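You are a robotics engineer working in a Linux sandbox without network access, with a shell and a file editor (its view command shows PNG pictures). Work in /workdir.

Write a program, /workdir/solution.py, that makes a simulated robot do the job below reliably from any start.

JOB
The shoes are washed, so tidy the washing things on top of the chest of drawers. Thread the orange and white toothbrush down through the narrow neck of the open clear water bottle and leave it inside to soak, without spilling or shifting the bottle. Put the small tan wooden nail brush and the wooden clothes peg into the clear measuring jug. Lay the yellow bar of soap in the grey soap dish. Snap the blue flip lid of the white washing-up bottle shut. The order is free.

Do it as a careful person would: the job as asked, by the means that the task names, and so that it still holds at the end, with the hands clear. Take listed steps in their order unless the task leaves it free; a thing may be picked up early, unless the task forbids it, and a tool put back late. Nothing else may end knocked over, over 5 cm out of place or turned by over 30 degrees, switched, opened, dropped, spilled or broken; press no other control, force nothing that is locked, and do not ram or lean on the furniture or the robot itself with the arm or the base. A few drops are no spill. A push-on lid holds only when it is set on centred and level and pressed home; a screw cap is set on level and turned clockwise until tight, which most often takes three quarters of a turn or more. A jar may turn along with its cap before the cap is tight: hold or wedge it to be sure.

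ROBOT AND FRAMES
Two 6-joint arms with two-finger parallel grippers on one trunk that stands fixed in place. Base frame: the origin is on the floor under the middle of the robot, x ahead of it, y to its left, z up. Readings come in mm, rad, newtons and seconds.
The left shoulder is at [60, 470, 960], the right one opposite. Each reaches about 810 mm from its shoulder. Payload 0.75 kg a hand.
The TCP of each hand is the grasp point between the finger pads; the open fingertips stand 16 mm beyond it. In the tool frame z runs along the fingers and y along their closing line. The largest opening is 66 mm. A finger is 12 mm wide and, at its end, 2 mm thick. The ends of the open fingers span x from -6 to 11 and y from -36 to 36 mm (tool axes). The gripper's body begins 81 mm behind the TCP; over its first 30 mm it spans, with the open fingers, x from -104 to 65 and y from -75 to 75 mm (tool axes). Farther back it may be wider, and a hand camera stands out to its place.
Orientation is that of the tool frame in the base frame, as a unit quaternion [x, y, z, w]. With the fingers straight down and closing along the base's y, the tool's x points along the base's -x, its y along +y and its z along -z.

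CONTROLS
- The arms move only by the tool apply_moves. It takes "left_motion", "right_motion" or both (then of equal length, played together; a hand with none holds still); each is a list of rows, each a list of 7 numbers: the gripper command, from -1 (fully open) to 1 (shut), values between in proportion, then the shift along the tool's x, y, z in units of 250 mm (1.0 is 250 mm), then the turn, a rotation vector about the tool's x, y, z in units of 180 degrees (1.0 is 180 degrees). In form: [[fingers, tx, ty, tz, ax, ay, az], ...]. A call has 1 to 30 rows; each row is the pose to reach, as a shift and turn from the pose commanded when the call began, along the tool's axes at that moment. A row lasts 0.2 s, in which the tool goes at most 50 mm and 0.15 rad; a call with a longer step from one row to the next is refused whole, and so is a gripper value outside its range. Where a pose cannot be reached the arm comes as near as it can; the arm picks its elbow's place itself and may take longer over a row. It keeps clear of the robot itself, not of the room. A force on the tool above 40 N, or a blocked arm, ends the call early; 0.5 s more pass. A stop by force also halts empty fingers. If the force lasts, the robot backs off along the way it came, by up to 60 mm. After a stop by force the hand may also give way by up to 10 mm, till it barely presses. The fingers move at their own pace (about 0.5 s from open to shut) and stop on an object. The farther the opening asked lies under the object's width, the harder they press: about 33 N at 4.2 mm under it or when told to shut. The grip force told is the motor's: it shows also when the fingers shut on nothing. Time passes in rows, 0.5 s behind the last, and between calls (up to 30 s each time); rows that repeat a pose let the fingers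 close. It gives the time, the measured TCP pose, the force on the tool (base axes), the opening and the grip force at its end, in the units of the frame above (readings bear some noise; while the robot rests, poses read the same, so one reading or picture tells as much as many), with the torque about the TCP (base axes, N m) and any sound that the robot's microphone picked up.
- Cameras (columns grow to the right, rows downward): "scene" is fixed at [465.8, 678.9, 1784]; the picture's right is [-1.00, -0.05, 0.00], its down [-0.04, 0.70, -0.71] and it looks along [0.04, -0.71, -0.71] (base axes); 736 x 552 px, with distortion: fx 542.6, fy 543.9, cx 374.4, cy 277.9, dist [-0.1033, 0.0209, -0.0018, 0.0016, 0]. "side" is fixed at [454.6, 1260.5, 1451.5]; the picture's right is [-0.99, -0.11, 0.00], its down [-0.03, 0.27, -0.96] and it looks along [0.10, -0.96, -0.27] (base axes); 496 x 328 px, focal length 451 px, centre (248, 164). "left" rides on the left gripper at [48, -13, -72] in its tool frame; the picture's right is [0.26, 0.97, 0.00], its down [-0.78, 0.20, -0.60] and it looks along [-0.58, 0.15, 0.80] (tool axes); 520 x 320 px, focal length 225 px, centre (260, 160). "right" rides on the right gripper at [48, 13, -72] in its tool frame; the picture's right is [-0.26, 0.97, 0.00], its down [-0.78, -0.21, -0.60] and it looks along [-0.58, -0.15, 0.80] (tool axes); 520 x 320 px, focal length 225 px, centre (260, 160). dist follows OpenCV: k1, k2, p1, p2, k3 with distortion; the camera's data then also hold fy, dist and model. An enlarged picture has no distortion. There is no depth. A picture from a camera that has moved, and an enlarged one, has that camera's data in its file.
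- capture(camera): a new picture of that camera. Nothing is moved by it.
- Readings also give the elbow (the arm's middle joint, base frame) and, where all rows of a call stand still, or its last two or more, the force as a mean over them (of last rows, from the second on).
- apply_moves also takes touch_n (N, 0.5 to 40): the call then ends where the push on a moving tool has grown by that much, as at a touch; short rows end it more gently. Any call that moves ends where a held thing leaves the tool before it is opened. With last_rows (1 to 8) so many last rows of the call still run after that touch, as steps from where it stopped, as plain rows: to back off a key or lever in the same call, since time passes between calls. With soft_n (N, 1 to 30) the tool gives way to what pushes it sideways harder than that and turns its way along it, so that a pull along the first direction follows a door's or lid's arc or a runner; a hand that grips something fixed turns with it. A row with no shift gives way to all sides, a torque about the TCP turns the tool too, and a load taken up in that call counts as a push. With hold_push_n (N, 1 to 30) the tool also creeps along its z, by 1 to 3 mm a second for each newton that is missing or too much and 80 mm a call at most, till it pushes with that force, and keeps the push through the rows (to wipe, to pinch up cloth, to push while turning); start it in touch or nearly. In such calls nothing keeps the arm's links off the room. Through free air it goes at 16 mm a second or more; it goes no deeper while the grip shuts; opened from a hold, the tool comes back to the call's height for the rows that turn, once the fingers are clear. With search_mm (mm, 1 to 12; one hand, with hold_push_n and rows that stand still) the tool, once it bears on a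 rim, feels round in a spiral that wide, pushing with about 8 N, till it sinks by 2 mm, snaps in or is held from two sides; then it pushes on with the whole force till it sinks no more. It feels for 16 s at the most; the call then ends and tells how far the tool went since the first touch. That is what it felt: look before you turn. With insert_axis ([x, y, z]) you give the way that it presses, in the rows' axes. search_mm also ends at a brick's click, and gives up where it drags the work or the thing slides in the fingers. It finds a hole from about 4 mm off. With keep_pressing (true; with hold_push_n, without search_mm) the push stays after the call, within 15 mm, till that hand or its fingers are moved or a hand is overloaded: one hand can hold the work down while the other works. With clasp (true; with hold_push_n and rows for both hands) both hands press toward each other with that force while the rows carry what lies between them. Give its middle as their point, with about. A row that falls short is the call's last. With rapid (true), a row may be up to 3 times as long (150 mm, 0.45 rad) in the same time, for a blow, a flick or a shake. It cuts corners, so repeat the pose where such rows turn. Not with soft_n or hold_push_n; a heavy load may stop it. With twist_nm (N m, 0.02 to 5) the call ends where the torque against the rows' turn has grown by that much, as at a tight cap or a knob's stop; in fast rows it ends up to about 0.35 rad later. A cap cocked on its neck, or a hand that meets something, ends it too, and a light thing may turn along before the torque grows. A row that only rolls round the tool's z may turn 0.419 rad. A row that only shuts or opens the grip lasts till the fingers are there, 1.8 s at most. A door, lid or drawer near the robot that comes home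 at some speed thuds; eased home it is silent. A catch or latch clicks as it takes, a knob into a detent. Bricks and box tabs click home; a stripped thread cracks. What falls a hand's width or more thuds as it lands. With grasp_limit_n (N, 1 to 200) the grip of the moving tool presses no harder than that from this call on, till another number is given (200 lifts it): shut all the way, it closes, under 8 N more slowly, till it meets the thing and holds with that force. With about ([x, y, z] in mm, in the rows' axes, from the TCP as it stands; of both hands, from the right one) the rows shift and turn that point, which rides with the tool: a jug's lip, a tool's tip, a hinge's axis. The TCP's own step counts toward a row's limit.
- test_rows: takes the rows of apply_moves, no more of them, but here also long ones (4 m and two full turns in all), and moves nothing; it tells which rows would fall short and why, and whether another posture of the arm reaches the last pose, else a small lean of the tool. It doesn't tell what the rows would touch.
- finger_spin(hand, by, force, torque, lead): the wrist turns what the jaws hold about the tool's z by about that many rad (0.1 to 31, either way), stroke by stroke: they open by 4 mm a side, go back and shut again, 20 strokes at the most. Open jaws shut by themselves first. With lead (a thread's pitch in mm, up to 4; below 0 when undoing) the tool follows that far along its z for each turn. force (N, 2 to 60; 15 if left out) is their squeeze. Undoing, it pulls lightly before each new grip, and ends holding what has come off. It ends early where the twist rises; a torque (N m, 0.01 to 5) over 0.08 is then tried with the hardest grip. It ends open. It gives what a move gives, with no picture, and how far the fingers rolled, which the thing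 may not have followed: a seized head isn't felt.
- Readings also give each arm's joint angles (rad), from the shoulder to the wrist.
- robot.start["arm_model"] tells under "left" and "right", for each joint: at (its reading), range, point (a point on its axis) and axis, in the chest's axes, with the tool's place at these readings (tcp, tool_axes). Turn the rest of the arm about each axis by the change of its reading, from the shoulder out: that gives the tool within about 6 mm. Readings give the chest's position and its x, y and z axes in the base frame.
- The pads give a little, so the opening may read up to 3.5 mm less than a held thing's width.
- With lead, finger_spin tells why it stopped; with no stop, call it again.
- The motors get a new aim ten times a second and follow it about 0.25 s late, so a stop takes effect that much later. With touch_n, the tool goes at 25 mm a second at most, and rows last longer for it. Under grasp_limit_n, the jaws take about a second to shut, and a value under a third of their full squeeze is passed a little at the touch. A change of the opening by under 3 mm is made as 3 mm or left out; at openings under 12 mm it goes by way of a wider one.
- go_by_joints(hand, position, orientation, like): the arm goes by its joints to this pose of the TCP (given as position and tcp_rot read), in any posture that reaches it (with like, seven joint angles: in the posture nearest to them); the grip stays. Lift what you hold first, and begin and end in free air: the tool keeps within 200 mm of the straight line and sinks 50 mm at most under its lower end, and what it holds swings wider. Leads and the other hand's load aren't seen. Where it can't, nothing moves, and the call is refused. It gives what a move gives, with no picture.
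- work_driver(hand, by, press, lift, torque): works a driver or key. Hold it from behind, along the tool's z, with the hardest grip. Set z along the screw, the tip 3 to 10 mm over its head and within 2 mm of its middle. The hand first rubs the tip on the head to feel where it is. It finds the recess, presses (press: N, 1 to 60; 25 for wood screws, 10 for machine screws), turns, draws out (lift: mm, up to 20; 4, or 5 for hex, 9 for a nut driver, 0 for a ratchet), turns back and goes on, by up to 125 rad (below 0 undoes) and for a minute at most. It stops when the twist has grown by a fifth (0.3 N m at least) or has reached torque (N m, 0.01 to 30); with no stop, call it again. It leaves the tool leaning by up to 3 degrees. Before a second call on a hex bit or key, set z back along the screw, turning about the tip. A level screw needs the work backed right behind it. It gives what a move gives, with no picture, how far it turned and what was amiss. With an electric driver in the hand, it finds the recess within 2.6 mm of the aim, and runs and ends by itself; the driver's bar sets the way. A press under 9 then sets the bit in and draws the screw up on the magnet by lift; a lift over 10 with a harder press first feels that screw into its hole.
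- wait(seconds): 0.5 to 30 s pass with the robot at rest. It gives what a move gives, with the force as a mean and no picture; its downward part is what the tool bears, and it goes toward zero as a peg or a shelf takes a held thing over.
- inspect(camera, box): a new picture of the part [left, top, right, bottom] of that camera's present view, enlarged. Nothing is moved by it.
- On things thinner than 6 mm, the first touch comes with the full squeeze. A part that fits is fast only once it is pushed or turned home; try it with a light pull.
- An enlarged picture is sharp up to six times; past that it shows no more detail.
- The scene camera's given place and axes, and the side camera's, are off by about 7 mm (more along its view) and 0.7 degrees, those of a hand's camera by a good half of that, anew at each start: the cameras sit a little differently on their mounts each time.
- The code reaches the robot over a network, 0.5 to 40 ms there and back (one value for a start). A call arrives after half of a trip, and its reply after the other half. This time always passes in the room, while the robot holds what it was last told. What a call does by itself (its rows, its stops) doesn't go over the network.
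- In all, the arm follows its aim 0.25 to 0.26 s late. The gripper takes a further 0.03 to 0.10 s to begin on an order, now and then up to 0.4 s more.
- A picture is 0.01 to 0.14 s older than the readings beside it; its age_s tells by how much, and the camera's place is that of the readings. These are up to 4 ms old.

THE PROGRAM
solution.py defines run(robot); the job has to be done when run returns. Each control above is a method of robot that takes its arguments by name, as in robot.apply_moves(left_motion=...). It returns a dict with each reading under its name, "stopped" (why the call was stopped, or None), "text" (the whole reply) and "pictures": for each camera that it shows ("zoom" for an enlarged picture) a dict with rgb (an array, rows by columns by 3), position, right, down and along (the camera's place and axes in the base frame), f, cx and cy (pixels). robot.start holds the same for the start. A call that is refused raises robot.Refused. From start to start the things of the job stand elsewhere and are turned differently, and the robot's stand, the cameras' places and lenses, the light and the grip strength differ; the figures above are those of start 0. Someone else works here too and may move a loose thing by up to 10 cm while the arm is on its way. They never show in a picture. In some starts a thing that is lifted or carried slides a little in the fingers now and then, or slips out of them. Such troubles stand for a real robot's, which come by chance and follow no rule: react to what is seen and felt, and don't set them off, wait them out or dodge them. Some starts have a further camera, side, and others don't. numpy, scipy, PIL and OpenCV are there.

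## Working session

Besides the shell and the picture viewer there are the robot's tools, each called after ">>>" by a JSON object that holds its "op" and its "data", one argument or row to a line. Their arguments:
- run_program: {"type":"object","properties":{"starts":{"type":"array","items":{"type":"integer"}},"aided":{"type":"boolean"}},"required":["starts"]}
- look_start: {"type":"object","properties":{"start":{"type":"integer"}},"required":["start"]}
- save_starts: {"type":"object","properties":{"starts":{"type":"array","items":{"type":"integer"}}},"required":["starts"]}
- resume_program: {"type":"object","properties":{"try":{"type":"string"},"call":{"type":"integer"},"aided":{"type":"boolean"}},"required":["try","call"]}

Start 0 reads:
time_s: 0.0
left_position: [300.4, 469.5, 1158.0]
left_tcp_rot: [-0.001, 1.0, 0.0, -0.004]
left_wrist_force: [1.0, 0.6, -0.1]
left_torque: [-0.02, 0.06, -0.03]
left_grip_width: 66.0
left_grip_force: 0.0
left_joint angles: [0.002, -0.337, 0.0, 1.585, 0.0, 1.901, 0.002]
left_elbow: [17.0, 470.3, 1263.0]
right_position: [300.5, -469.6, 1158.6]
right_tcp_rot: [0.001, 1.0, 0.001, -0.003]
right_wrist_force: [0.1, 0.3, 0.3]
right_torque: [-0.02, 0.0, -0.01]
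right_grip_width: 66.0
right_grip_force: 0.1
right_joint angles: [0.0, -0.337, 0.0, 1.585, 0.002, 1.901, 0.002]
right_elbow: [17.0, -470.0, 1262.9]
chest position: [-0.1, -0.0, 960.2]
chest axes: [[1.0, 0.0, 0.0], [0.0, 1.0, 0.0], [0.0, 0.0, 1.0]]
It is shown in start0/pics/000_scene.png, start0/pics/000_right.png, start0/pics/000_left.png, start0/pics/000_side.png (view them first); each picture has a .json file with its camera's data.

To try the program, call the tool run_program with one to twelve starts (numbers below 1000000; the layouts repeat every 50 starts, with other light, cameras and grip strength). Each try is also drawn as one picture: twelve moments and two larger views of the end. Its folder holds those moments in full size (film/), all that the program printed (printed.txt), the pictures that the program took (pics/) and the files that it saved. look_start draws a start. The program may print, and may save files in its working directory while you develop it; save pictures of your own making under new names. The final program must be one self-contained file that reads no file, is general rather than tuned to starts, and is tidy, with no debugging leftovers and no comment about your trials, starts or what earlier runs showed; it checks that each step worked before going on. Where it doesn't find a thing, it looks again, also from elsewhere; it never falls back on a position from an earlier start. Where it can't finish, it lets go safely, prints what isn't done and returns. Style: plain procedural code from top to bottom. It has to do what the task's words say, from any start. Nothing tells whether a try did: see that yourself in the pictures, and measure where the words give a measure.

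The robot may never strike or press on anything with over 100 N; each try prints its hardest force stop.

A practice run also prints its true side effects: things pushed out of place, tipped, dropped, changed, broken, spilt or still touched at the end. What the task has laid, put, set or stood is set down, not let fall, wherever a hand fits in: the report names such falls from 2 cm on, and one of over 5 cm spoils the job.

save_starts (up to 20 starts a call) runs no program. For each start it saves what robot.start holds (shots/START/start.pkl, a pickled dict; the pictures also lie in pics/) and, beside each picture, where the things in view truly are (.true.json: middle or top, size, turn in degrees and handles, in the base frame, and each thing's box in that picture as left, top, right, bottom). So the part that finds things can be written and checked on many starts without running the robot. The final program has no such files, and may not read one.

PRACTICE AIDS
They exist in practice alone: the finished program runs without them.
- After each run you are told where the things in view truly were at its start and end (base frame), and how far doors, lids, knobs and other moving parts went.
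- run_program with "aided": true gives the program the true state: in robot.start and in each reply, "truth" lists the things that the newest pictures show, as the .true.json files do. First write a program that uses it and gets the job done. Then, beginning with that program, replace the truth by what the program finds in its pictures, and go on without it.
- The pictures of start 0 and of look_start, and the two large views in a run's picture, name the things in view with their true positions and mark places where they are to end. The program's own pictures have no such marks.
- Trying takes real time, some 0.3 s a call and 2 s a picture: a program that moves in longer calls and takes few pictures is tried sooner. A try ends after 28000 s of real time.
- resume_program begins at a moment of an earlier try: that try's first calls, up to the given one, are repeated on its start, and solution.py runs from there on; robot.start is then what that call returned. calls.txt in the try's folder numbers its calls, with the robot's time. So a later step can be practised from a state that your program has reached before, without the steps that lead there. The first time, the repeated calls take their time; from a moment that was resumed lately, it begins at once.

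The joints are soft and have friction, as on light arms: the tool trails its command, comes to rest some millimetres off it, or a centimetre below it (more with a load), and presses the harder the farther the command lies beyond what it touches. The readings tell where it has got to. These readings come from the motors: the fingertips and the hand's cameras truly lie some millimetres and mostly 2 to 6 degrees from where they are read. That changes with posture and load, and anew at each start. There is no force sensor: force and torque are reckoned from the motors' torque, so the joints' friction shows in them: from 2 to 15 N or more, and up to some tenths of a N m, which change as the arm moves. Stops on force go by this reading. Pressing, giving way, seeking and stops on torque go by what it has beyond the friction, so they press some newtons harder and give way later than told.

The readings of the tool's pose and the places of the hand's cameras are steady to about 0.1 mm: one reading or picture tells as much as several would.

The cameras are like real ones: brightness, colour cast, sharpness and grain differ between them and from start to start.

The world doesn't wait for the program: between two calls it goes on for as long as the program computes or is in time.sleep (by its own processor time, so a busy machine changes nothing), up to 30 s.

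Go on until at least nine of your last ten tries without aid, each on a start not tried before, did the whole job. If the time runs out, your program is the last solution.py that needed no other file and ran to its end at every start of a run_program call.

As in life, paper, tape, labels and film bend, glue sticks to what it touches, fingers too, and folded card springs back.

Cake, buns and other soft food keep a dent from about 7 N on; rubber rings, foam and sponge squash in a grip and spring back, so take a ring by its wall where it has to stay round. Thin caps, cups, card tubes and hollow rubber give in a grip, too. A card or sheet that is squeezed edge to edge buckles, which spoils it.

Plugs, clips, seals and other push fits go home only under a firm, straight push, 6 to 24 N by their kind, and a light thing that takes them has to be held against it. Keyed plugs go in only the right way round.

```bash
cd /workdir; ls -laR . | head -50; cat start0/pics/*.json; nproc; free -g; python3 -c "import cv2,numpy,scipy;print(cv2.__version__,numpy.__version__,scipy.__version__)"; pip list 2>/dev/null
```

```text
.:
total 16
drwxr-xr-x  4 agent agent 4096 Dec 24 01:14 .
drwxr-xr-x 22 root  root  4096 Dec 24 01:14 ..
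drwxr-xr-x  2 agent agent 4096 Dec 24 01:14 pics
drwxr-xr-x  3 agent agent 4096 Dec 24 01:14 start0

./pics:
total 8
drwxr-xr-x 2 agent agent 4096 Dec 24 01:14 .
drwxr-xr-x 4 agent agent 4096 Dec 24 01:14 ..

./start0:
total 12
drwxr-xr-x 3 agent agent 4096 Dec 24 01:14 .
drwxr-xr-x 4 agent agent 4096 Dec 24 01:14 ..
drwxr-xr-x 2 agent agent 4096 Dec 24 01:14 pics

./start0/pics:
total 1268
drwxr-xr-x 2 agent agent   4096 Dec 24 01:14 .
drwxr-xr-x 3 agent agent   4096 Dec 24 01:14 ..
-rw-r--r-- 1 agent agent    194 Jan  1  1970 000_left.json
-rw-r--r-- 1 agent agent 255575 Jan  1  1970 000_left.png
-rw-r--r-- 1 agent agent    198 Jan  1  1970 000_right.json
-rw-r--r-- 1 agent agent 253495 Jan  1  1970 000_right.png
-rw-r--r-- 1 agent agent    276 Jan  1  1970 000_scene.json
-rw-r--r-- 1 agent agent 540588 Jan  1  1970 000_scene.png
-rw-r--r-- 1 agent agent    198 Jan  1  1970 000_side.json
-rw-r--r-- 1 agent agent 220893 Jan  1  1970 000_side.png
{"position": [252.7, 456.4, 1230.9], "right": [-0.2573, 0.9664, 0.0025], "down": [0.7803, 0.2063, 0.5903], "along": [0.57, 0.1539, -0.8072], "f": 225.4, "cx": 260.0, "cy": 160.0, "age_s": 0.027}{"position": [253.2, -455.8, 1232.1], "right": [0.2585, 0.966, -0.0011], "down": [0.7791, -0.2078, 0.5916], "along": [0.5712, -0.1537, -0.8063], "f": 225.4, "cx": 260.0, "cy": 160.0, "age_s": 0.044}{"position": [465.8, 678.9, 1784.0], "right": [-0.9985, -0.0547, 0.0], "down": [-0.0386, 0.7048, -0.7084], "along": [0.0387, -0.7073, -0.7058], "f": 542.6, "cx": 374.4, "cy": 277.9, "fy": 543.9, "dist": [-0.1033, 0.0209, -0.0018, 0.0016, 0], "model": "radial", "age_s": 0.039}{"position": [454.6, 1260.5, 1451.5], "right": [-0.9941, -0.1087, 0.0], "down": [-0.0294, 0.2686, -0.9628], "along": [0.1047, -0.9571, -0.2702], "f": 450.6, "cx": 248.0, "cy":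 164.0, "age_s": 0.031}2
               total        used        free      shared  buff/cache   available
Mem:               3           0           3           0           0           3
Swap:              0           0           0
4.12.0 2.3.5 1.16.1
```

View /workdir/start0/pics/000_scene.png

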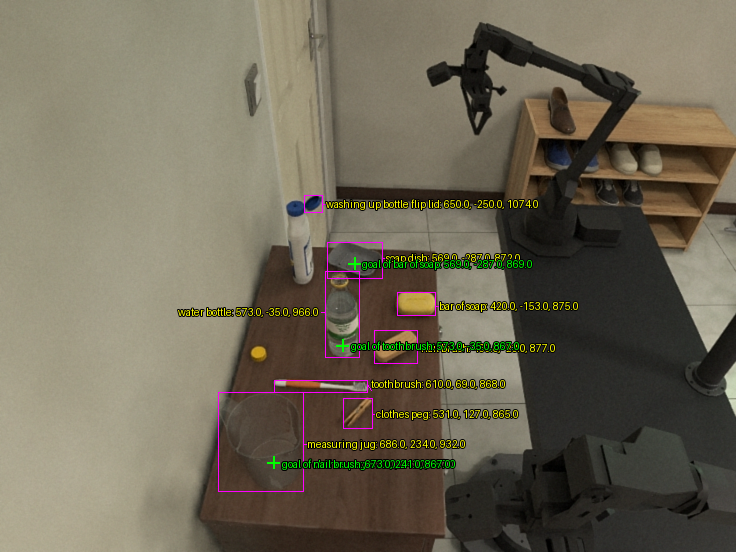

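View /workdir/start0/pics/000_right.png

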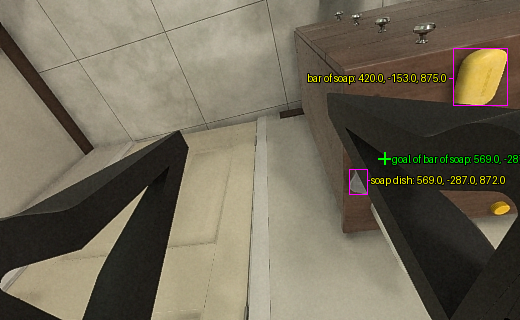

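View /workdir/start0/pics/000_left.png

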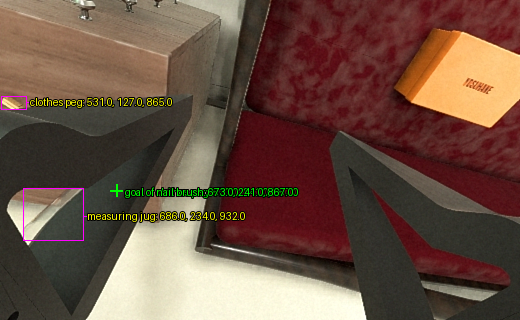

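View /workdir/start0/pics/000_side.png

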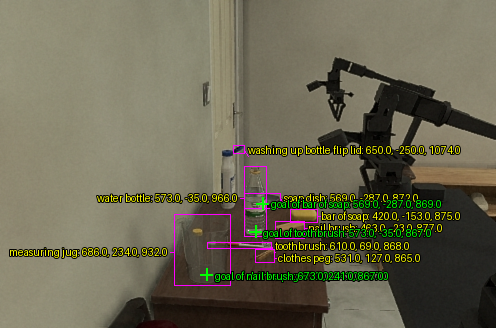

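>>> {"op": "save_starts", "data": {
  "starts": [0,1,2,3,4,5,6,7,8,9,10,11,12,13,14,15,16,17,18,19]
}}

```text
shots/0: start.pkl, pics/000_scene.true.json, pics/000_right.true.json, pics/000_left.true.json, pics/000_side.true.json
shots/1: start.pkl, pics/000_scene.true.json, pics/000_right.true.json, pics/000_left.true.json, pics/000_side.true.json
shots/2: start.pkl, pics/000_scene.true.json, pics/000_right.true.json, pics/000_left.true.json, pics/000_side.true.json
shots/3: start.pkl, pics/000_scene.true.json, pics/000_right.true.json, pics/000_left.true.json, pics/000_side.true.json
shots/4: start.pkl, pics/000_scene.true.json, pics/000_right.true.json, pics/000_left.true.json, pics/000_side.true.json
shots/5: start.pkl, pics/000_scene.true.json, pics/000_right.true.json, pics/000_left.true.json, pics/000_side.true.json
shots/6: start.pkl, pics/000_scene.true.json, pics/000_right.true.json, pics/000_left.true.json, pics/000_side.true.json
shots/7: start.pkl, pics/000_scene.true.json, pics/000_right.true.json, pics/000_left.true.json, pics/000_side.true.json
shots/8: start.pkl, pics/000_scene.true.json, pics/000_right.true.json, pics/000_left.true.json, pics/000_side.true.json
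shots/9: start.pkl, pics/000_scene.true.json, pics/000_right.true.json, pics/000_left.true.json, pics/000_side.true.json
shots/10: start.pkl, pics/000_scene.true.json, pics/000_right.true.json, pics/000_left.true.json, pics/000_side.true.json
shots/11: start.pkl, pics/000_scene.true.json, pics/000_right.true.json, pics/000_left.true.json, pics/000_side.true.json
shots/12: start.pkl, pics/000_scene.true.json, pics/000_right.true.json, pics/000_left.true.json, pics/000_side.true.json
shots/13: start.pkl, pics/000_scene.true.json, pics/000_right.true.json, pics/000_left.true.json, pics/000_side.true.json
shots/14: start.pkl, pics/000_scene.true.json, pics/000_right.true.json, pics/000_left.true.json, pics/000_side.true.json
shots/15: start.pkl, pics/000_scene.true.json, pics/000_right.true.json, pics/000_left.true.json, pics/000_side.true.json
shots/16: start.pkl, pics/000_scene.true.json, pics/000_right.true.json, pics/000_left.true.json, pics/000_side.true.json
shots/17: start.pkl, pics/000_scene.true.json, pics/000_right.true.json, pics/000_left.true.json, pics/000_side.true.json
shots/18: start.pkl, pics/000_scene.true.json, pics/000_right.true.json, pics/000_left.true.json, pics/000_side.true.json
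shots/19: start.pkl, pics/000_scene.true.json, pics/000_right.true.json, pics/000_left.true.json, pics/000_side.true.json
```

>>> {"op": "save_starts", "data": {
  "starts": [20,21,22,23,24,25,26,27,28,29,30,31,32,33,34,35,36,37,38,39]
}}

```text
shots/20: start.pkl, pics/000_scene.true.json, pics/000_right.true.json, pics/000_left.true.json, pics/000_side.true.json
shots/21: start.pkl, pics/000_scene.true.json, pics/000_right.true.json, pics/000_left.true.json, pics/000_side.true.json
shots/22: start.pkl, pics/000_scene.true.json, pics/000_right.true.json, pics/000_left.true.json, pics/000_side.true.json
shots/23: start.pkl, pics/000_scene.true.json, pics/000_right.true.json, pics/000_left.true.json, pics/000_side.true.json
shots/24: start.pkl, pics/000_scene.true.json, pics/000_right.true.json, pics/000_left.true.json, pics/000_side.true.json
shots/25: start.pkl, pics/000_scene.true.json, pics/000_right.true.json, pics/000_left.true.json, pics/000_side.true.json
shots/26: start.pkl, pics/000_scene.true.json, pics/000_right.true.json, pics/000_left.true.json, pics/000_side.true.json
shots/27: start.pkl, pics/000_scene.true.json, pics/000_right.true.json, pics/000_left.true.json, pics/000_side.true.json
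shots/28: start.pkl, pics/000_scene.true.json, pics/000_right.true.json, pics/000_left.true.json, pics/000_side.true.json
shots/29: start.pkl, pics/000_scene.true.json, pics/000_right.true.json, pics/000_left.true.json, pics/000_side.true.json
shots/30: start.pkl, pics/000_scene.true.json, pics/000_right.true.json, pics/000_left.true.json, pics/000_side.true.json
shots/31: start.pkl, pics/000_scene.true.json, pics/000_right.true.json, pics/000_left.true.json, pics/000_side.true.json
shots/32: start.pkl, pics/000_scene.true.json, pics/000_right.true.json, pics/000_left.true.json, pics/000_side.true.json
shots/33: start.pkl, pics/000_scene.true.json, pics/000_right.true.json, pics/000_left.true.json, pics/000_side.true.json
shots/34: start.pkl, pics/000_scene.true.json, pics/000_right.true.json, pics/000_left.true.json, pics/000_side.true.json
shots/35: start.pkl, pics/000_scene.true.json, pics/000_right.true.json, pics/000_left.true.json, pics/000_side.true.json
shots/36: start.pkl, pics/000_scene.true.json, pics/000_right.true.json, pics/000_left.true.json, pics/000_side.true.json
shots/37: start.pkl, pics/000_scene.true.json, pics/000_right.true.json, pics/000_left.true.json, pics/000_side.true.json
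shots/38: start.pkl, pics/000_scene.true.json, pics/000_right.true.json, pics/000_left.true.json, pics/000_side.true.json
shots/39: start.pkl, pics/000_scene.true.json, pics/000_right.true.json, pics/000_left.true.json, pics/000_side.true.json
```

>>> {"op": "save_starts", "data": {
  "starts": [40,41,42,43,44,45,46,47,48,49,50,51,52,53,54,55,56,57,58,59]
}}

```text
shots/40: start.pkl, pics/000_scene.true.json, pics/000_right.true.json, pics/000_left.true.json, pics/000_side.true.json
shots/41: start.pkl, pics/000_scene.true.json, pics/000_right.true.json, pics/000_left.true.json, pics/000_side.true.json
shots/42: start.pkl, pics/000_scene.true.json, pics/000_right.true.json, pics/000_left.true.json, pics/000_side.true.json
shots/43: start.pkl, pics/000_scene.true.json, pics/000_right.true.json, pics/000_left.true.json, pics/000_side.true.json
shots/44: start.pkl, pics/000_scene.true.json, pics/000_right.true.json, pics/000_left.true.json, pics/000_side.true.json
shots/45: start.pkl, pics/000_scene.true.json, pics/000_right.true.json, pics/000_left.true.json, pics/000_side.true.json
shots/46: start.pkl, pics/000_scene.true.json, pics/000_right.true.json, pics/000_left.true.json, pics/000_side.true.json
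shots/47: start.pkl, pics/000_scene.true.json, pics/000_right.true.json, pics/000_left.true.json, pics/000_side.true.json
shots/48: start.pkl, pics/000_scene.true.json, pics/000_right.true.json, pics/000_left.true.json, pics/000_side.true.json
shots/49: start.pkl, pics/000_scene.true.json, pics/000_right.true.json, pics/000_left.true.json, pics/000_side.true.json
shots/50: start.pkl, pics/000_scene.true.json, pics/000_right.true.json, pics/000_left.true.json, pics/000_side.true.json
shots/51: start.pkl, pics/000_scene.true.json, pics/000_right.true.json, pics/000_left.true.json, pics/000_side.true.json
shots/52: start.pkl, pics/000_scene.true.json, pics/000_right.true.json, pics/000_left.true.json, pics/000_side.true.json
shots/53: start.pkl, pics/000_scene.true.json, pics/000_right.true.json, pics/000_left.true.json, pics/000_side.true.json
shots/54: start.pkl, pics/000_scene.true.json, pics/000_right.true.json, pics/000_left.true.json, pics/000_side.true.json
shots/55: start.pkl, pics/000_scene.true.json, pics/000_right.true.json, pics/000_left.true.json, pics/000_side.true.json
shots/56: start.pkl, pics/000_scene.true.json, pics/000_right.true.json, pics/000_left.true.json, pics/000_side.true.json
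shots/57: start.pkl, pics/000_scene.true.json, pics/000_right.true.json, pics/000_left.true.json, pics/000_side.true.json
shots/58: start.pkl, pics/000_scene.true.json, pics/000_right.true.json, pics/000_left.true.json, pics/000_side.true.json
shots/59: start.pkl, pics/000_scene.true.json, pics/000_right.true.json, pics/000_left.true.json, pics/000_side.true.json
```

```bash
cd /workdir; mkdir -p dev v; cat > dev/mont.py <<'E'
import sys,cv2,numpy as np
def mont(ims,cols,out,scale=1,labels=None):
    ims=[cv2.imread(i) if isinstance(i,str) else i for i in ims]
    ims=[cv2.resize(i,None,fx=scale,fy=scale,interpolation=cv2.INTER_AREA if scale<1 else cv2.INTER_CUBIC) for i in ims]
    h=max(i.shape[0] for i in ims);w=max(i.shape[1] for i in ims)
    rows=(len(ims)+cols-1)//cols
    M=np.zeros((rows*h,cols*w,3),np.uint8)
    for k,i in enumerate(ims):
        if i.ndim==2: i=cv2.cvtColor(i,cv2.COLOR_GRAY2BGR)
        i=i.copy()
        if labels: cv2.putText(i,str(labels[k]),(3,14),0,0.5,(0,255,255),1)
        M[k//cols*h:k//cols*h+i.shape[0],k%cols*w:k%cols*w+i.shape[1]]=i
    cv2.imwrite(out,M)
if __name__=='__main__':
    mont(sys.argv[4:],int(sys.argv[2]),sys.argv[1],float(sys.argv[3]),[s.split('/')[-1] for s in sys.argv[4:]])
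E
python3 -c "
import sys;sys.path.insert(0,'dev')
from mont import *
mont([f'shots/{i}/pics/000_scene.png' for i in range(12)],4,'v/a.png',0.66,list(range(12)))
"
```

```text
(no output)
```

View /workdir/v/a.png

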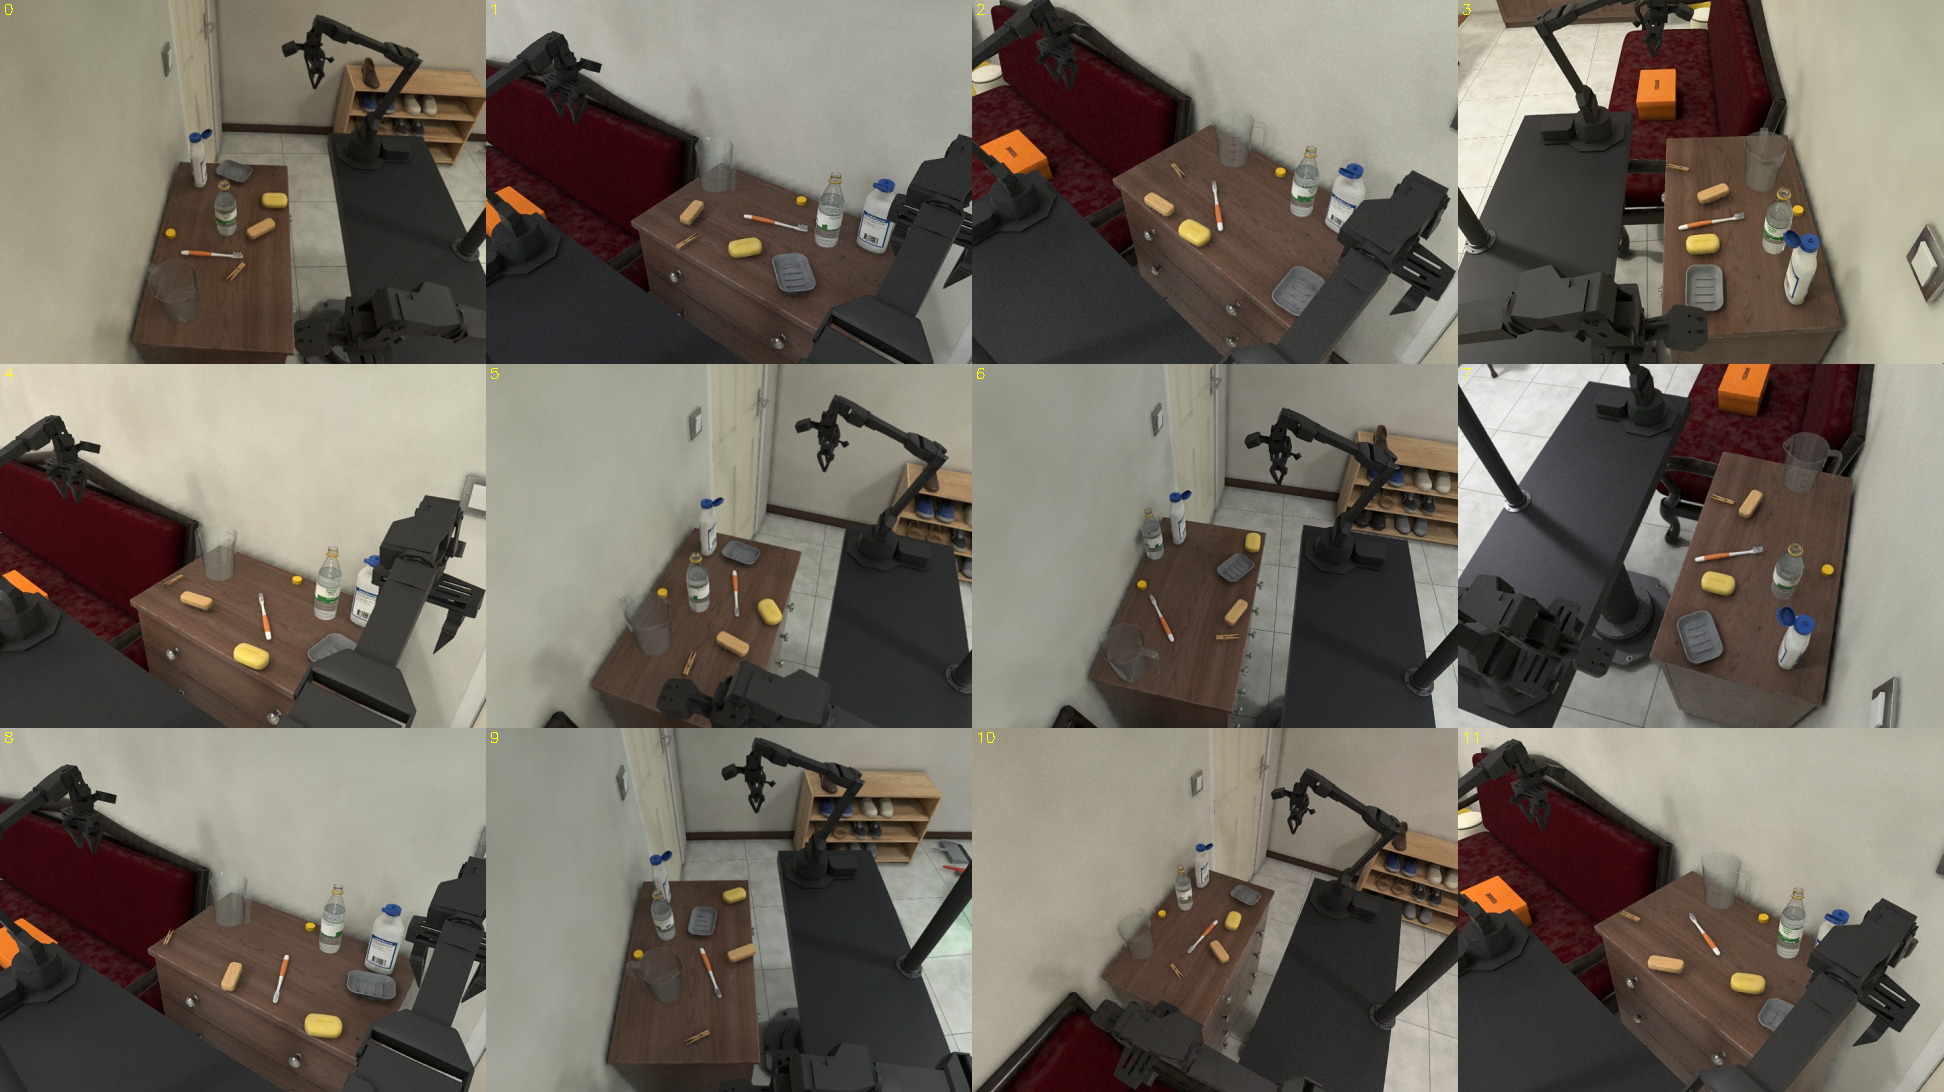

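```bash
cd /workdir; cat > dev/stat.py <<'E'
import json,pickle,numpy as np,glob
def truth(i):
    T={}
    for f in glob.glob(f'shots/{i}/pics/*.true.json'):
        for t in json.load(open(f))['things']: T[t['name']]=t
    return T
if __name__=='__main__':
  for i in range(60):
    s=pickle.load(open(f'shots/{i}/start.pkl','rb'));T=truth(i)
    p=s['pictures']['scene']
    o=f"{i:2d} cam{p['position'].round().astype(int).tolist()} f{p['f']:.0f} {'S' if 'side' in s['pictures'] else '-'} z{T['toothbrush']['foot_top_z'][0]:.0f} "
    for n,a in [('toothbrush','tb'),('water bottle','wb'),('clothes peg','pg'),('measuring jug','jg'),('nail brush','nb'),('bar of soap','so'),('soap dish','di')]:
        t=T.get(n)
        o+=f"{a}({t['centre'][0]:.0f},{t['centre'][1]:.0f},{t['yaw']:.0f}) " if t else a+'? '
    t=T.get('washing up bottle flip lid')
    if t: o+=f"L{[int(x) for x in t['pivot']]} {np.degrees(np.arctan2(t['axis'][0],-t['axis'][1])):.0f} {t['now']:.0f}"
    print(o)
E
mv dev/stat.py dev/stats.py; python3 dev/stats.py; python3 -c "
import sys;sys.path.insert(0,'dev')
from stats import *
S={}
for i in range(60):
    for n,t in truth(i).items():
        S.setdefault(n,set()).add((tuple(t.get('size',[])),t.get('tilt')))
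print(S)
for i in range(0,60,6):
    s=pickle.load(open(f'shots/{i}/start.pkl','rb'))
    print(s['left_position'],s['right_position'],s['chest position'],[ (k,p['f'],p['rgb'].shape[:2],'dist' in p) for k,p in s['pictures'].items()], s['pictures'].get('side',{}).get('position'))
"
```

```text
 0 cam[466, 679, 1784] f543 S z860 tb(610,69,180) wb(573,-35,-170) pg(531,127,-125) jg(686,234,-29) nb(463,-23,36) so(420,-153,3) di(569,-287,-25) L[670, -250, 1067] 0 150
 1 cam[-208, -501, 1599] f613 S z860 tb(564,-42,-72) wb(587,-191,97) pg(353,102,173) jg(610,208,-106) nb(439,163,14) so(420,-42,-39) di(416,-190,-135) L[620, -300, 1067] 0 150
 2 cam[-85, -537, 1672] f613 S z860 tb(464,37,52) wb(620,-137,-15) pg(483,230,77) jg(663,145,-52) nb(341,140,-84) so(346,0,99) di(395,-301,6) L[620, -250, 1067] 0 150
 3 cam[404, -679, 1737] f608 S z860 tb(452,22,11) wb(611,-62,-41) pg(358,243,-19) jg(613,196,83) nb(461,112,25) so(423,-59,3) di(421,-190,-93) L[620, -200, 1067] 0 150
 4 cam[-208, -525, 1558] f590 S z860 tb(496,-66,42) wb(609,-194,-49) pg(464,259,-3) jg(592,194,85) nb(416,116,101) so(343,-132,-83) di(469,-289,170) L[620, -300, 1067] 0 150
 5 cam[245, 657, 1744] f564 S z860 tb(482,-83,111) wb(572,1,6) pg(518,202,93) jg(655,166,-13) nb(426,116,166) so(358,-33,-50) di(518,-249,171) L[620, -250, 1067] 0 150
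 6 cam[283, 553, 1883] f572 S z860 tb(595,-41,-51) wb(702,-301,42) pg(375,-18,15) jg(613,139,175) nb(365,-101,-113) so(361,-421,-86) di(401,-284,57) L[620, -400, 1067] 0 150
 7 cam[580, -580, 1840] f625 S z860 tb(484,-23,26) wb(643,-83,39) pg(418,152,-6) jg(640,293,8) nb(504,147,-105) so(479,-120,1) di(474,-273,125) L[670, -250, 1067] 0 150
 8 cam[-252, -470, 1591] f584 S z860 tb(446,-95,-159) wb(644,-143,24) pg(392,281,-151) jg(586,181,-105) nb(354,4,-159) so(350,-267,116) di(542,-312,109) L[620, -300, 1067] 0 150
 9 cam[397, 586, 1831] f524 S z860 tb(460,16,110) wb(614,-140,98) pg(491,230,-154) jg(608,73,-6) nb(357,-40,23) so(376,-302,-159) di(490,-178,-98) L[620, -300, 1067] 0 150
10 cam[119, 573, 1773] f435 S z860 tb(488,-25,81) wb(637,-140,72) pg(497,159,-25) jg(674,118,-69) nb(393,25,-33) so(412,-140,97) di(422,-294,169) L[620, -300, 1067] 0 150
11 cam[-86, -555, 1648] f600 S z860 tb(524,33,70) wb(639,-181,-81) pg(420,249,-77) jg(682,97,-79) nb(355,8,122) so(462,-183,-56) di(437,-321,103) L[620, -300, 1067] 0 150
12 cam[436, 852, 2065] f678 S z860 tb(465,-125,-166) wb(651,-133,68) pg(382,178,124) jg(621,105,-60) nb(397,-33,134) so(354,-255,-106) di(491,-333,-32) L[620, -300, 1067] 0 150
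13 cam[405, 610, 1814] f487 S z860 tb(436,84,-74) wb(597,95,-124) pg(515,335,-137) jg(660,277,-180) nb(353,128,109) so(344,-119,-102) di(486,-222,-52) L[620, -200, 1067] 0 150
14 cam[-35, 549, 1697] f494 S z860 tb(467,86,-81) wb(559,-14,-72) pg(371,300,107) jg(665,192,-18) nb(401,118,-74) so(363,-188,-136) di(512,-199,-145) L[620, -200, 1067] 0 150
15 cam[94, -606, 1728] f578 S z860 tb(386,213,12) wb(579,-73,114) pg(397,326,139) jg(688,206,88) nb(378,78,108) so(447,-51,-56) di(507,-212,124) L[620, -200, 1067] 0 150
16 cam[56, -424, 1849] f675 S z860 tb(389,-60,-12) wb(615,-148,-93) pg(553,241,-65) jg(676,172,-94) nb(448,75,-170) so(438,-166,-149) di(488,-303,-38) L[620, -300, 1067] 0 150
17 cam[370, 538, 1872] f527 S z860 tb(477,116,82) wb(606,-106,141) pg(361,210,55) jg(625,147,-149) nb(418,-58,79) so(495,-176,53) di(494,-316,109) L[620, -300, 1067] 0 150
18 cam[112, -474, 1845] f604 S z860 tb(487,-54,79) wb(607,-46,-74) pg(428,248,-121) jg(639,178,-57) nb(459,115,155) so(389,-60,-41) di(470,-341,-106) L[620, -300, 1067] 0 150
19 cam[-141, 496, 1670] f499 S z860 tb(355,66,-81) wb(618,81,-154) pg(380,378,-22) jg(614,251,11) nb(357,236,-26) so(459,-69,-64) di(495,-214,110) L[620, -200, 1067] 0 150
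20 cam[-21, 538, 1730] f574 S z860 tb(403,-26,-9) wb(588,18,-5) pg(455,195,131) jg(630,225,68) nb(354,95,-31) so(355,-173,93) di(519,-250,136) L[620, -300, 1067] 0 150
21 cam[426, -677, 1782] f583 S z860 tb(515,26,95) wb(603,-66,-27) pg(501,261,7) jg(710,210,127) nb(450,45,108) so(418,-264,-13) di(549,-207,64) L[670, -250, 1067] 0 150
22 cam[291, 655, 1786] f586 S z860 tb(529,-145,81) wb(699,-238,-172) pg(374,74,-68) jg(621,78,18) nb(362,-137,55) so(436,-284,-4) di(386,-394,3) L[620, -400, 1067] 0 150
23 cam[24, -399, 1850] f570 S z860 tb(437,-4,70) wb(702,-162,-15) pg(448,135,-149) jg(654,149,126) nb(354,172,113) so(359,-148,7) di(403,-317,-54) L[620, -300, 1067] 0 150
24 cam[410, 768, 1695] f608 S z860 tb(526,-160,105) wb(704,-291,92) pg(469,101,99) jg(575,93,84) nb(398,-83,10) so(444,-233,-85) di(379,-419,-140) L[620, -400, 1067] 0 150
25 cam[521, -656, 1764] f567 S z860 tb(481,4,-106) wb(582,-77,-40) pg(506,223,-59) jg(628,105,72) nb(381,87,-14) so(370,-122,48) di(441,-320,49) L[620, -300, 1067] 0 150
26 cam[616, -824, 1555] f610 S z860 tb(522,39,80) wb(582,-129,79) pg(565,175,-166) jg(660,64,-9) nb(441,-3,53) so(410,-154,-120) di(523,-321,-39) L[670, -300, 1067] 0 150
27 cam[-143, 485, 1685] f510 S z860 tb(439,65,159) wb(604,122,-118) pg(381,362,-12) jg(572,321,114) nb(432,145,178) so(372,-165,-142) di(520,-212,119) L[620, -200, 1067] 0 150
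28 cam[-64, -316, 1877] f657 S z860 tb(424,-45,-31) wb(573,-58,-85) pg(508,81,99) jg(641,172,164) nb(371,74,75) so(377,-183,72) di(476,-383,37) L[620, -350, 1067] 0 150
29 cam[396, 637, 1795] f474 S z860 tb(489,181,-101) wb(662,115,-9) pg(472,357,-56) jg(648,286,-5) nb(360,223,36) so(364,-7,54) di(441,-212,-96) L[620, -200, 1067] 0 150
30 cam[-159, -323, 1821] f523 S z860 tb(566,-100,-153) wb(638,-282,-40) pg(446,139,74) jg(645,113,-111) nb(394,-48,172) so(370,-132,-11) di(410,-430,150) L[620, -400, 1067] 0 150
31 cam[409, -540, 1880] f486 S z860 tb(470,26,-85) wb(555,-192,-7) pg(464,213,-11) jg(658,182,-163) nb(391,-90,-8) so(418,-210,170) di(453,-335,-108) L[620, -300, 1067] 0 150
32 cam[176, 664, 1748] f597 S z860 tb(508,-156,-108) wb(707,-244,20) pg(344,67,18) jg(510,111,175) nb(358,-17,-177) so(383,-176,154) di(383,-377,90) L[620, -400, 1067] 0 150
33 cam[421, 949, 1976] f660 S z860 tb(376,167,144) wb(575,6,-135) pg(399,322,-129) jg(643,239,-172) nb(393,56,-2) so(421,-58,147) di(476,-226,61) L[620, -200, 1067] 0 150
34 cam[-34, -420, 1818] f634 S z860 tb(471,118,6) wb(484,17,-60) pg(356,257,-163) jg(574,271,22) nb(357,183,4) so(373,-182,-154) di(544,-226,-106) L[620, -200, 1067] 0 150
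35 cam[-129, -378, 1770] f576 S z860 tb(494,18,-73) wb(510,-129,160) pg(376,127,-50) jg(571,214,14) nb(376,-25,34) so(368,-132,106) di(527,-276,-81) L[620, -300, 1067] 0 150
36 cam[419, -712, 1707] f537 S z860 tb(479,-15,-87) wb(586,-27,99) pg(341,238,68) jg(650,208,-136) nb(373,75,-104) so(370,-127,5) di(528,-289,126) L[620, -300, 1067] 0 150
37 cam[-110, -516, 1660] f621 S z860 tb(559,4,-176) wb(561,-154,100) pg(504,240,-135) jg(652,195,161) nb(388,124,-103) so(358,-92,81) di(535,-332,-2) L[620, -300, 1067] 0 150
38 cam[194, 480, 1877] f486 S z860 tb(458,-51,-11) wb(673,-140,-145) pg(437,263,9) jg(674,252,-93) nb(399,118,153) so(396,-200,-44) di(526,-186,5) L[620, -250, 1067] 0 150
39 cam[412, 832, 2138] f678 S z860 tb(517,-137,0) wb(674,-253,156) pg(414,111,83) jg(607,81,-109) nb(346,-96,104) so(393,-321,-76) di(519,-367,50) L[620, -400, 1067] 0 150
40 cam[407, -737, 1683] f506 S z860 tb(480,73,-90) wb(686,-139,106) pg(508,286,180) jg(607,69,91) nb(406,23,82) so(430,-168,-86) di(393,-339,43) L[620, -300, 1067] 0 150
41 cam[-124, -395, 1752] f578 S z860 tb(480,79,102) wb(550,-93,103) pg(562,113,-112) jg(669,188,91) nb(365,19,28) so(384,-316,63) di(526,-220,-31) L[620, -300, 1067] 0 150
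42 cam[-156, -403, 1689] f538 S z860 tb(560,-100,128) wb(714,-220,28) pg(560,207,-123) jg(716,131,-83) nb(480,122,5) so(548,-228,-179) di(536,-390,-59) L[670, -350, 1067] 0 150
43 cam[255, -622, 1869] f558 S z860 tb(506,-84,-111) wb(613,-171,113) pg(516,103,104) jg(664,89,-176) nb(360,-82,120) so(400,-213,-81) di(528,-414,-24) L[620, -400, 1067] 0 150
44 cam[426, -700, 1728] f563 S z860 tb(508,161,103) wb(618,-45,93) pg(390,379,-151) jg(681,196,-95) nb(358,143,3) so(349,-23,74) di(444,-242,114) L[620, -200, 1067] 0 150
45 cam[-259, -350, 1751] f549 S z860 tb(514,-187,123) wb(630,-157,-6) pg(357,-8,27) jg(608,119,-5) nb(471,4,-3) so(350,-294,-111) di(442,-437,-100) L[620, -400, 1067] 0 150
46 cam[442, 832, 2089] f678 S z860 tb(460,24,86) wb(648,-152,145) pg(452,181,26) jg(656,119,148) nb(367,-35,-139) so(493,-142,140) di(399,-335,144) L[620, -300, 1067] 0 150
47 cam[604, -1090, 1728] f678 S z860 tb(385,-96,-7) wb(631,-195,-1) pg(462,209,-119) jg(587,188,72) nb(345,147,78) so(489,-171,-22) di(467,-312,-177) L[620, -300, 1067] 0 150
48 cam[465, -678, 1745] f561 S z860 tb(488,52,-109) wb(592,-34,125) pg(463,260,157) jg(665,193,80) nb(346,81,60) so(386,-298,-79) di(513,-307,68) L[620, -300, 1067] 0 150
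49 cam[549, 725, 1693] f531 S z860 tb(428,-39,-63) wb(546,15,-16) pg(402,251,-92) jg(679,161,-100) nb(369,128,60) so(380,-180,-180) di(445,-284,-17) L[620, -300, 1067] 0 150
50 cam[636, 796, 1625] f582 S z860 tb(610,69,180) wb(573,-35,-170) pg(531,127,-125) jg(686,234,-29) nb(463,-23,36) so(420,-153,3) di(569,-287,-25) L[670, -250, 1067] 0 150
51 cam[-27, -328, 1865] f646 S z860 tb(564,-42,-72) wb(587,-191,97) pg(353,102,173) jg(610,208,-106) nb(439,163,14) so(420,-42,-39) di(416,-190,-135) L[620, -300, 1067] 0 150
52 cam[253, -557, 1836] f554 S z860 tb(464,37,52) wb(620,-137,-15) pg(483,230,77) jg(663,145,-52) nb(341,140,-84) so(346,0,99) di(395,-301,6) L[620, -250, 1067] 0 150
53 cam[544, -678, 1721] f632 S z860 tb(452,22,11) wb(611,-62,-41) pg(358,243,-19) jg(613,196,83) nb(461,112,25) so(423,-59,3) di(421,-190,-93) L[620, -200, 1067] 0 150
54 cam[466, -693, 1730] f584 S z860 tb(496,-66,42) wb(609,-194,-49) pg(464,259,-3) jg(592,194,85) nb(416,116,101) so(343,-132,-83) di(469,-289,170) L[620, -300, 1067] 0 150
55 cam[23, 575, 1714] f480 S z860 tb(482,-83,111) wb(572,1,6) pg(518,202,93) jg(655,166,-13) nb(426,116,166) so(358,-33,-50) di(518,-249,171) L[620, -250, 1067] 0 150
56 cam[-110, -331, 1827] f653 S z860 tb(595,-41,-51) wb(702,-301,42) pg(375,-18,15) jg(613,139,175) nb(365,-101,-113) so(361,-421,-86) di(401,-284,57) L[620, -400, 1067] 0 150
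57 cam[314, 579, 1839] f511 S z860 tb(484,-23,26) wb(643,-83,39) pg(418,152,-6) jg(640,293,8) nb(504,147,-105) so(479,-120,1) di(474,-273,125) L[670, -250, 1067] 0 150
58 cam[336, 541, 1869] f489 S z860 tb(446,-95,-159) wb(644,-143,24) pg(392,281,-151) jg(586,181,-105) nb(354,4,-159) so(350,-267,116) di(542,-312,109) L[620, -300, 1067] 0 150
59 cam[492, 568, 1840] f536 S z860 tb(460,16,110) wb(614,-140,98) pg(491,230,-154) jg(608,73,-6) nb(357,-40,23) so(376,-302,-159) di(490,-178,-98) L[620, -300, 1067] 0 150
{'toothbrush': {((190.0, 15.0, 17.0), 0)}, 'water bottle': {((64.0, 64.0, 213.0), 0)}, 'clothes peg': {((72.0, 12.0, 10.0), 0)}, 'measuring jug': {((173.0, 120.0, 145.0), 0), ((173.0, 120.0, 145.0), 1)}, 'nail brush': {((95.0, 36.0, 34.0), 0)}, 'washing up bottle flip lid': {((), None)}, 'bar of soap': {((87.0, 57.0, 30.0), 0)}, 'soap dish': {((125.0, 90.0, 24.0), 0)}, 'washing up bottle': {((80.0, 46.0, 205.0), 0)}, 'light switch rocker': {((), None)}}
[300.4, 469.5, 1158.0] [300.5, -469.6, 1158.6] [-0.1, -0.0, 960.2] [('scene', 542.6, (552, 736), True), ('right', 225.4, (320, 520), False), ('left', 225.4, (320, 520), False), ('side', 450.6, (328, 496), False)] [ 454.6 1260.5 1451.5]
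[300.6, 470.0, 1157.5] [300.6, -470.2, 1158.5] [0.0, 0.2, 959.8] [('scene', 572.1, (552, 736), True), ('right', 225.4, (320, 520), False), ('left', 225.4, (320, 520), False), ('side', 395.1, (328, 496), False)] [-376.9 -373.4 1454. ]
[300.3, 470.4, 1158.2] [300.7, -470.0, 1158.1] [-0.1, 0.1, 960.0] [('scene', 677.7, (552, 736), True), ('right', 225.4, (320, 520), False), ('left', 225.4, (320, 520), False), ('side', 450.6, (328, 496), False)] [  -29.5 -1180.5  1308.8]
[300.3, 470.0, 1158.2] [300.5, -470.1, 1158.2] [-0.3, 0.0, 960.0] [('scene', 604.5, (552, 736), True), ('right', 225.4, (320, 520), False), ('left', 225.4, (320, 520), False), ('side', 450.6, (328, 496), False)] [  253.7 -1248.1  1363.5]
[300.1, 470.6, 1157.8] [300.5, -469.8, 1158.0] [0.0, -0.0, 959.9] [('scene', 608.4, (552, 736), True), ('right', 225.4, (320, 520), False), ('left', 225.4, (320, 520), False), ('side', 353.5, (328, 496), False)] [ -95.1 -812.2 1262.8]
[300.5, 470.1, 1157.8] [300.5, -470.2, 1158.8] [-0.1, 0.0, 960.1] [('scene', 522.7, (552, 736), True), ('right', 225.4, (320, 520), False), ('left', 225.4, (320, 520), False), ('side', 351.1, (328, 496), False)] [ -34.9 -858.2 1249.6]
[300.4, 470.2, 1158.3] [300.3, -470.1, 1158.6] [-0.0, 0.0, 959.9] [('scene', 537.3, (552, 736), True), ('right', 225.4, (320, 520), False), ('left', 225.4, (320, 520), False), ('side', 365.0, (328, 496), False)] [ 444.6  855.6 1482. ]
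[300.3, 469.9, 1158.1] [300.6, -470.2, 1158.1] [0.1, -0.1, 960.1] [('scene', 538.0, (552, 736), True), ('right', 225.4, (320, 520), False), ('left', 225.4, (320, 520), False), ('side', 324.8, (328, 496), False)] [ 445.  -934.6 1362.4]
[300.5, 470.3, 1157.9] [300.6, -470.1, 1158.7] [-0.1, -0.1, 959.7] [('scene', 561.2, (552, 736), True), ('right', 225.4, (320, 520), False), ('left', 225.4, (320, 520), False), ('side', 399.2, (328, 496), False)] [ 543.7  903.6 1280.3]
[300.2, 470.3, 1157.8] [300.2, -469.8, 1158.7] [0.0, 0.1, 960.0] [('scene', 583.7, (552, 736), True), ('right', 225.4, (320, 520), False), ('left', 225.4, (320, 520), False), ('side', 450.6, (328, 496), False)] [  605.5 -1231.1  1409.7]
```

```bash
cd /workdir; cat > solution.py <<'E'
import numpy as np, time, os, sys
def run(robot):
    print(os.getcwd(), os.cpu_count())
    s=robot.start
    print(s.get('truth'))
    for cam,box in [('scene',[270,180,370,290]),('scene',[300,265,400,365]),('scene',[265,350,385,440]),('scene',[200,380,340,500]),('scene',[320,230,450,370]),('scene',[410,10,560,150]),
        ('side',[205,135,285,200]),('side',[225,160,295,240]),('side',[160,205,290,290]),('side',[295,50,385,130])]:
        t=time.time()
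        r=robot.inspect(camera=cam,box=box)
        print(time.time()-t,r['text'],{k:(v if k!='rgb' else v.shape) for k,v in r['pictures']['zoom'].items()},list(r.keys()))
    r=robot.apply_moves(right_motion=[[1,0,0,0,0,0,0]])
    print(r['text'],list(r['pictures']),r.get('truth'))
    r=robot.capture(camera='right')
    print(r['text'],list(r['pictures']))
    r=robot.inspect(camera='right',box=[0,0,520,320])
    print(r['text'],{k:(v if k!='rgb' else v.shape) for k,v in r['pictures']['zoom'].items()})
    r=robot.inspect(camera='scene',box=[0,0,736,552])
    print(r['text'],{k:(v if k!='rgb' else v.shape) for k,v in r['pictures']['zoom'].items()})
    r=robot.test_rows(right_motion=[[1,-1,1,0,0,0,0],[1,-3,1,0,0,0,0]])
    print(r)
E
```

```text
(no output)
```

>>> {"op": "run_program", "data": {
  "starts": [0],
  "aided": true
}}

```text
start 0: the program ran to its end; ended at 2 s after 15 calls; force stops 0; side effects: none; picture: runs/004_start0/film.png
truly, at the start (base frame, mm): toothbrush middle [610.0, 69.0, 868.0], turned 180.0 degrees; water bottle middle [573.0, -35.0, 966.0], turned -170.0 degrees; clothes peg middle [531.0, 127.0, 865.0], turned -125.0 degrees; measuring jug middle [686.0, 234.0, 932.0], turned -29.0 degrees; nail brush middle [463.0, -23.0, 877.0], turned 36.0 degrees; washing up bottle flip lid middle [650.0, -250.0, 1074.0], turned to 150.0 degrees (shut 0.0, open 150.0); bar of soap middle [420.0, -153.0, 875.0], turned 3.0 degrees; soap dish middle [569.0, -287.0, 872.0], turned -25.0 degrees
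truly, at the end (base frame, mm): toothbrush middle [610.0, 69.0, 868.0], turned 180.0 degrees; water bottle middle [573.0, -35.0, 966.0], turned -170.0 degrees; clothes peg middle [531.0, 127.0, 865.0], turned -125.0 degrees; measuring jug middle [686.0, 234.0, 932.0], turned -29.0 degrees; nail brush middle [463.0, -23.0, 877.0], turned 36.0 degrees; washing up bottle flip lid middle [650.0, -250.0, 1074.0], turned to 150.0 degrees (shut 0.0, open 150.0); bar of soap middle [420.0, -153.0, 875.0], turned 3.0 degrees; soap dish middle [569.0, -287.0, 872.0], turned -25.0 degrees
truly, parts that move: washing up bottle flip lid turns from 0 (shut) to 150 (open) degrees: 150 at the start, 150 to 150 on the way, 150 at the end
tilt': 0, 'foot_top_z': [860.0, 890.0]}, {'name': 'soap dish', 'centre': [569.0, -287.0, 872.0], 'size': [125.0, 90.0, 24.0], 'yaw': -25.0, 'tilt': 0, 'foot_top_z': [860.0, 884.0]}]
taken ['right']
1.00 times; it has an f, cx and cy of its own {'position': array([ 253.2, -455.8, 1232.2]), 'right': array([ 0.2585,  0.966 , -0.0011]), 'down': array([ 0.7792, -0.2078,  0.5915]), 'along': array([ 0.5711, -0.1537, -0.8064]), 'f': 225.4, 'cx': 260.0, 'cy': 160.0, 'age_s': 0.044, 'rgb': (320, 520, 3)}
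0.92 times; it has an f, cx and cy of its own {'position': array([ 465.8,  678.9, 1784. ]), 'right': array([-0.9985, -0.0547,  0.    ]), 'down': array([-0.0386,  0.7048, -0.7084]), 'along': array([ 0.0387, -0.7073, -0.7058]), 'f': 501.2, 'cx': 375.9, 'cy': 275.6, 'age_s': 0.046, 'rgb': (550, 736, 3)}
{'stopped': None, 'text': 'right hand would fall short: row 1, 2 (row 1: joint 5 at its end (1 is at the shoulder); short by 101.0 mm and 0.0 rad; no clear posture reaches the last pose from here)', 'right hand would fall short': 'row 1, 2 (row 1: joint 5 at its end (1 is at the shoulder); short by 101.0 mm and 0.0 rad; no clear posture reaches the last pose from here)', 'truth': [{'name': 'toothbrush', 'centre': [610.0, 69.0, 868.0], 'size': [190.0, 15.0, 17.0], 'yaw': 180.0, 'tilt': 0, 'foot_top_z': [860.0, 877.0], 'handles': [[648.0, 69.0, 864.0]]}, {'name': 'water bottle', 'centre': [573.0, -35.0, 966.0], 'size': [64.0, 64.0, 213.0], 'yaw': -170.0, 'tilt': 0, 'foot_top_z': [860.0, 1073.0]}, {'name': 'clothes peg', 'centre': [531.0, 127.0, 865.0], 'size': [72.0, 12.0, 10.0], 'yaw': -125.0, 'tilt': 0, 'foot_top_z': [860.0, 870.0]}, {'name': 'measuring jug', 'centre': [686.0, 234.0, 932.0], 'size': [173.0, 120.0, 145.0], 'yaw': -29.0, 'tilt': 0, 'foot_top_z': [860.0, 1005.0], 'handles': [[756.0, 194.0, 940.0]]}, {'name': 'nail brush', 'centre': [463.0, -23.0, 877.0], 'size': [95.0, 36.0, 34.0], 'yaw': 36.0, 'tilt': 0, 'foot_top_z': [860.0, 894.0]}, {'name': 'washing up bottle flip lid', 'centre': [650.0, -250.0, 1074.0], 'handles': [[634.0, -250.0, 1087.0]], 'moves': 'turns', 'axis': [0.0, -1.0, 0.0], 'pivot': [670.0, -250.0, 1067.0], 'now': 150.0, 'shut_open': [0.0, 150.0]}, {'name': 'bar of soap', 'centre': [420.0, -153.0, 875.0], 'size': [87.0, 57.0, 30.0], 'yaw': 3.0, 'tilt':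 0, 'foot_top_z': [860.0, 890.0]}, {'name': 'soap dish', 'centre': [569.0, -287.0, 872.0], 'size': [125.0, 90.0, 24.0], 'yaw': -25.0, 'tilt': 0, 'foot_top_z': [860.0, 884.0]}], 'pictures': {}}
```

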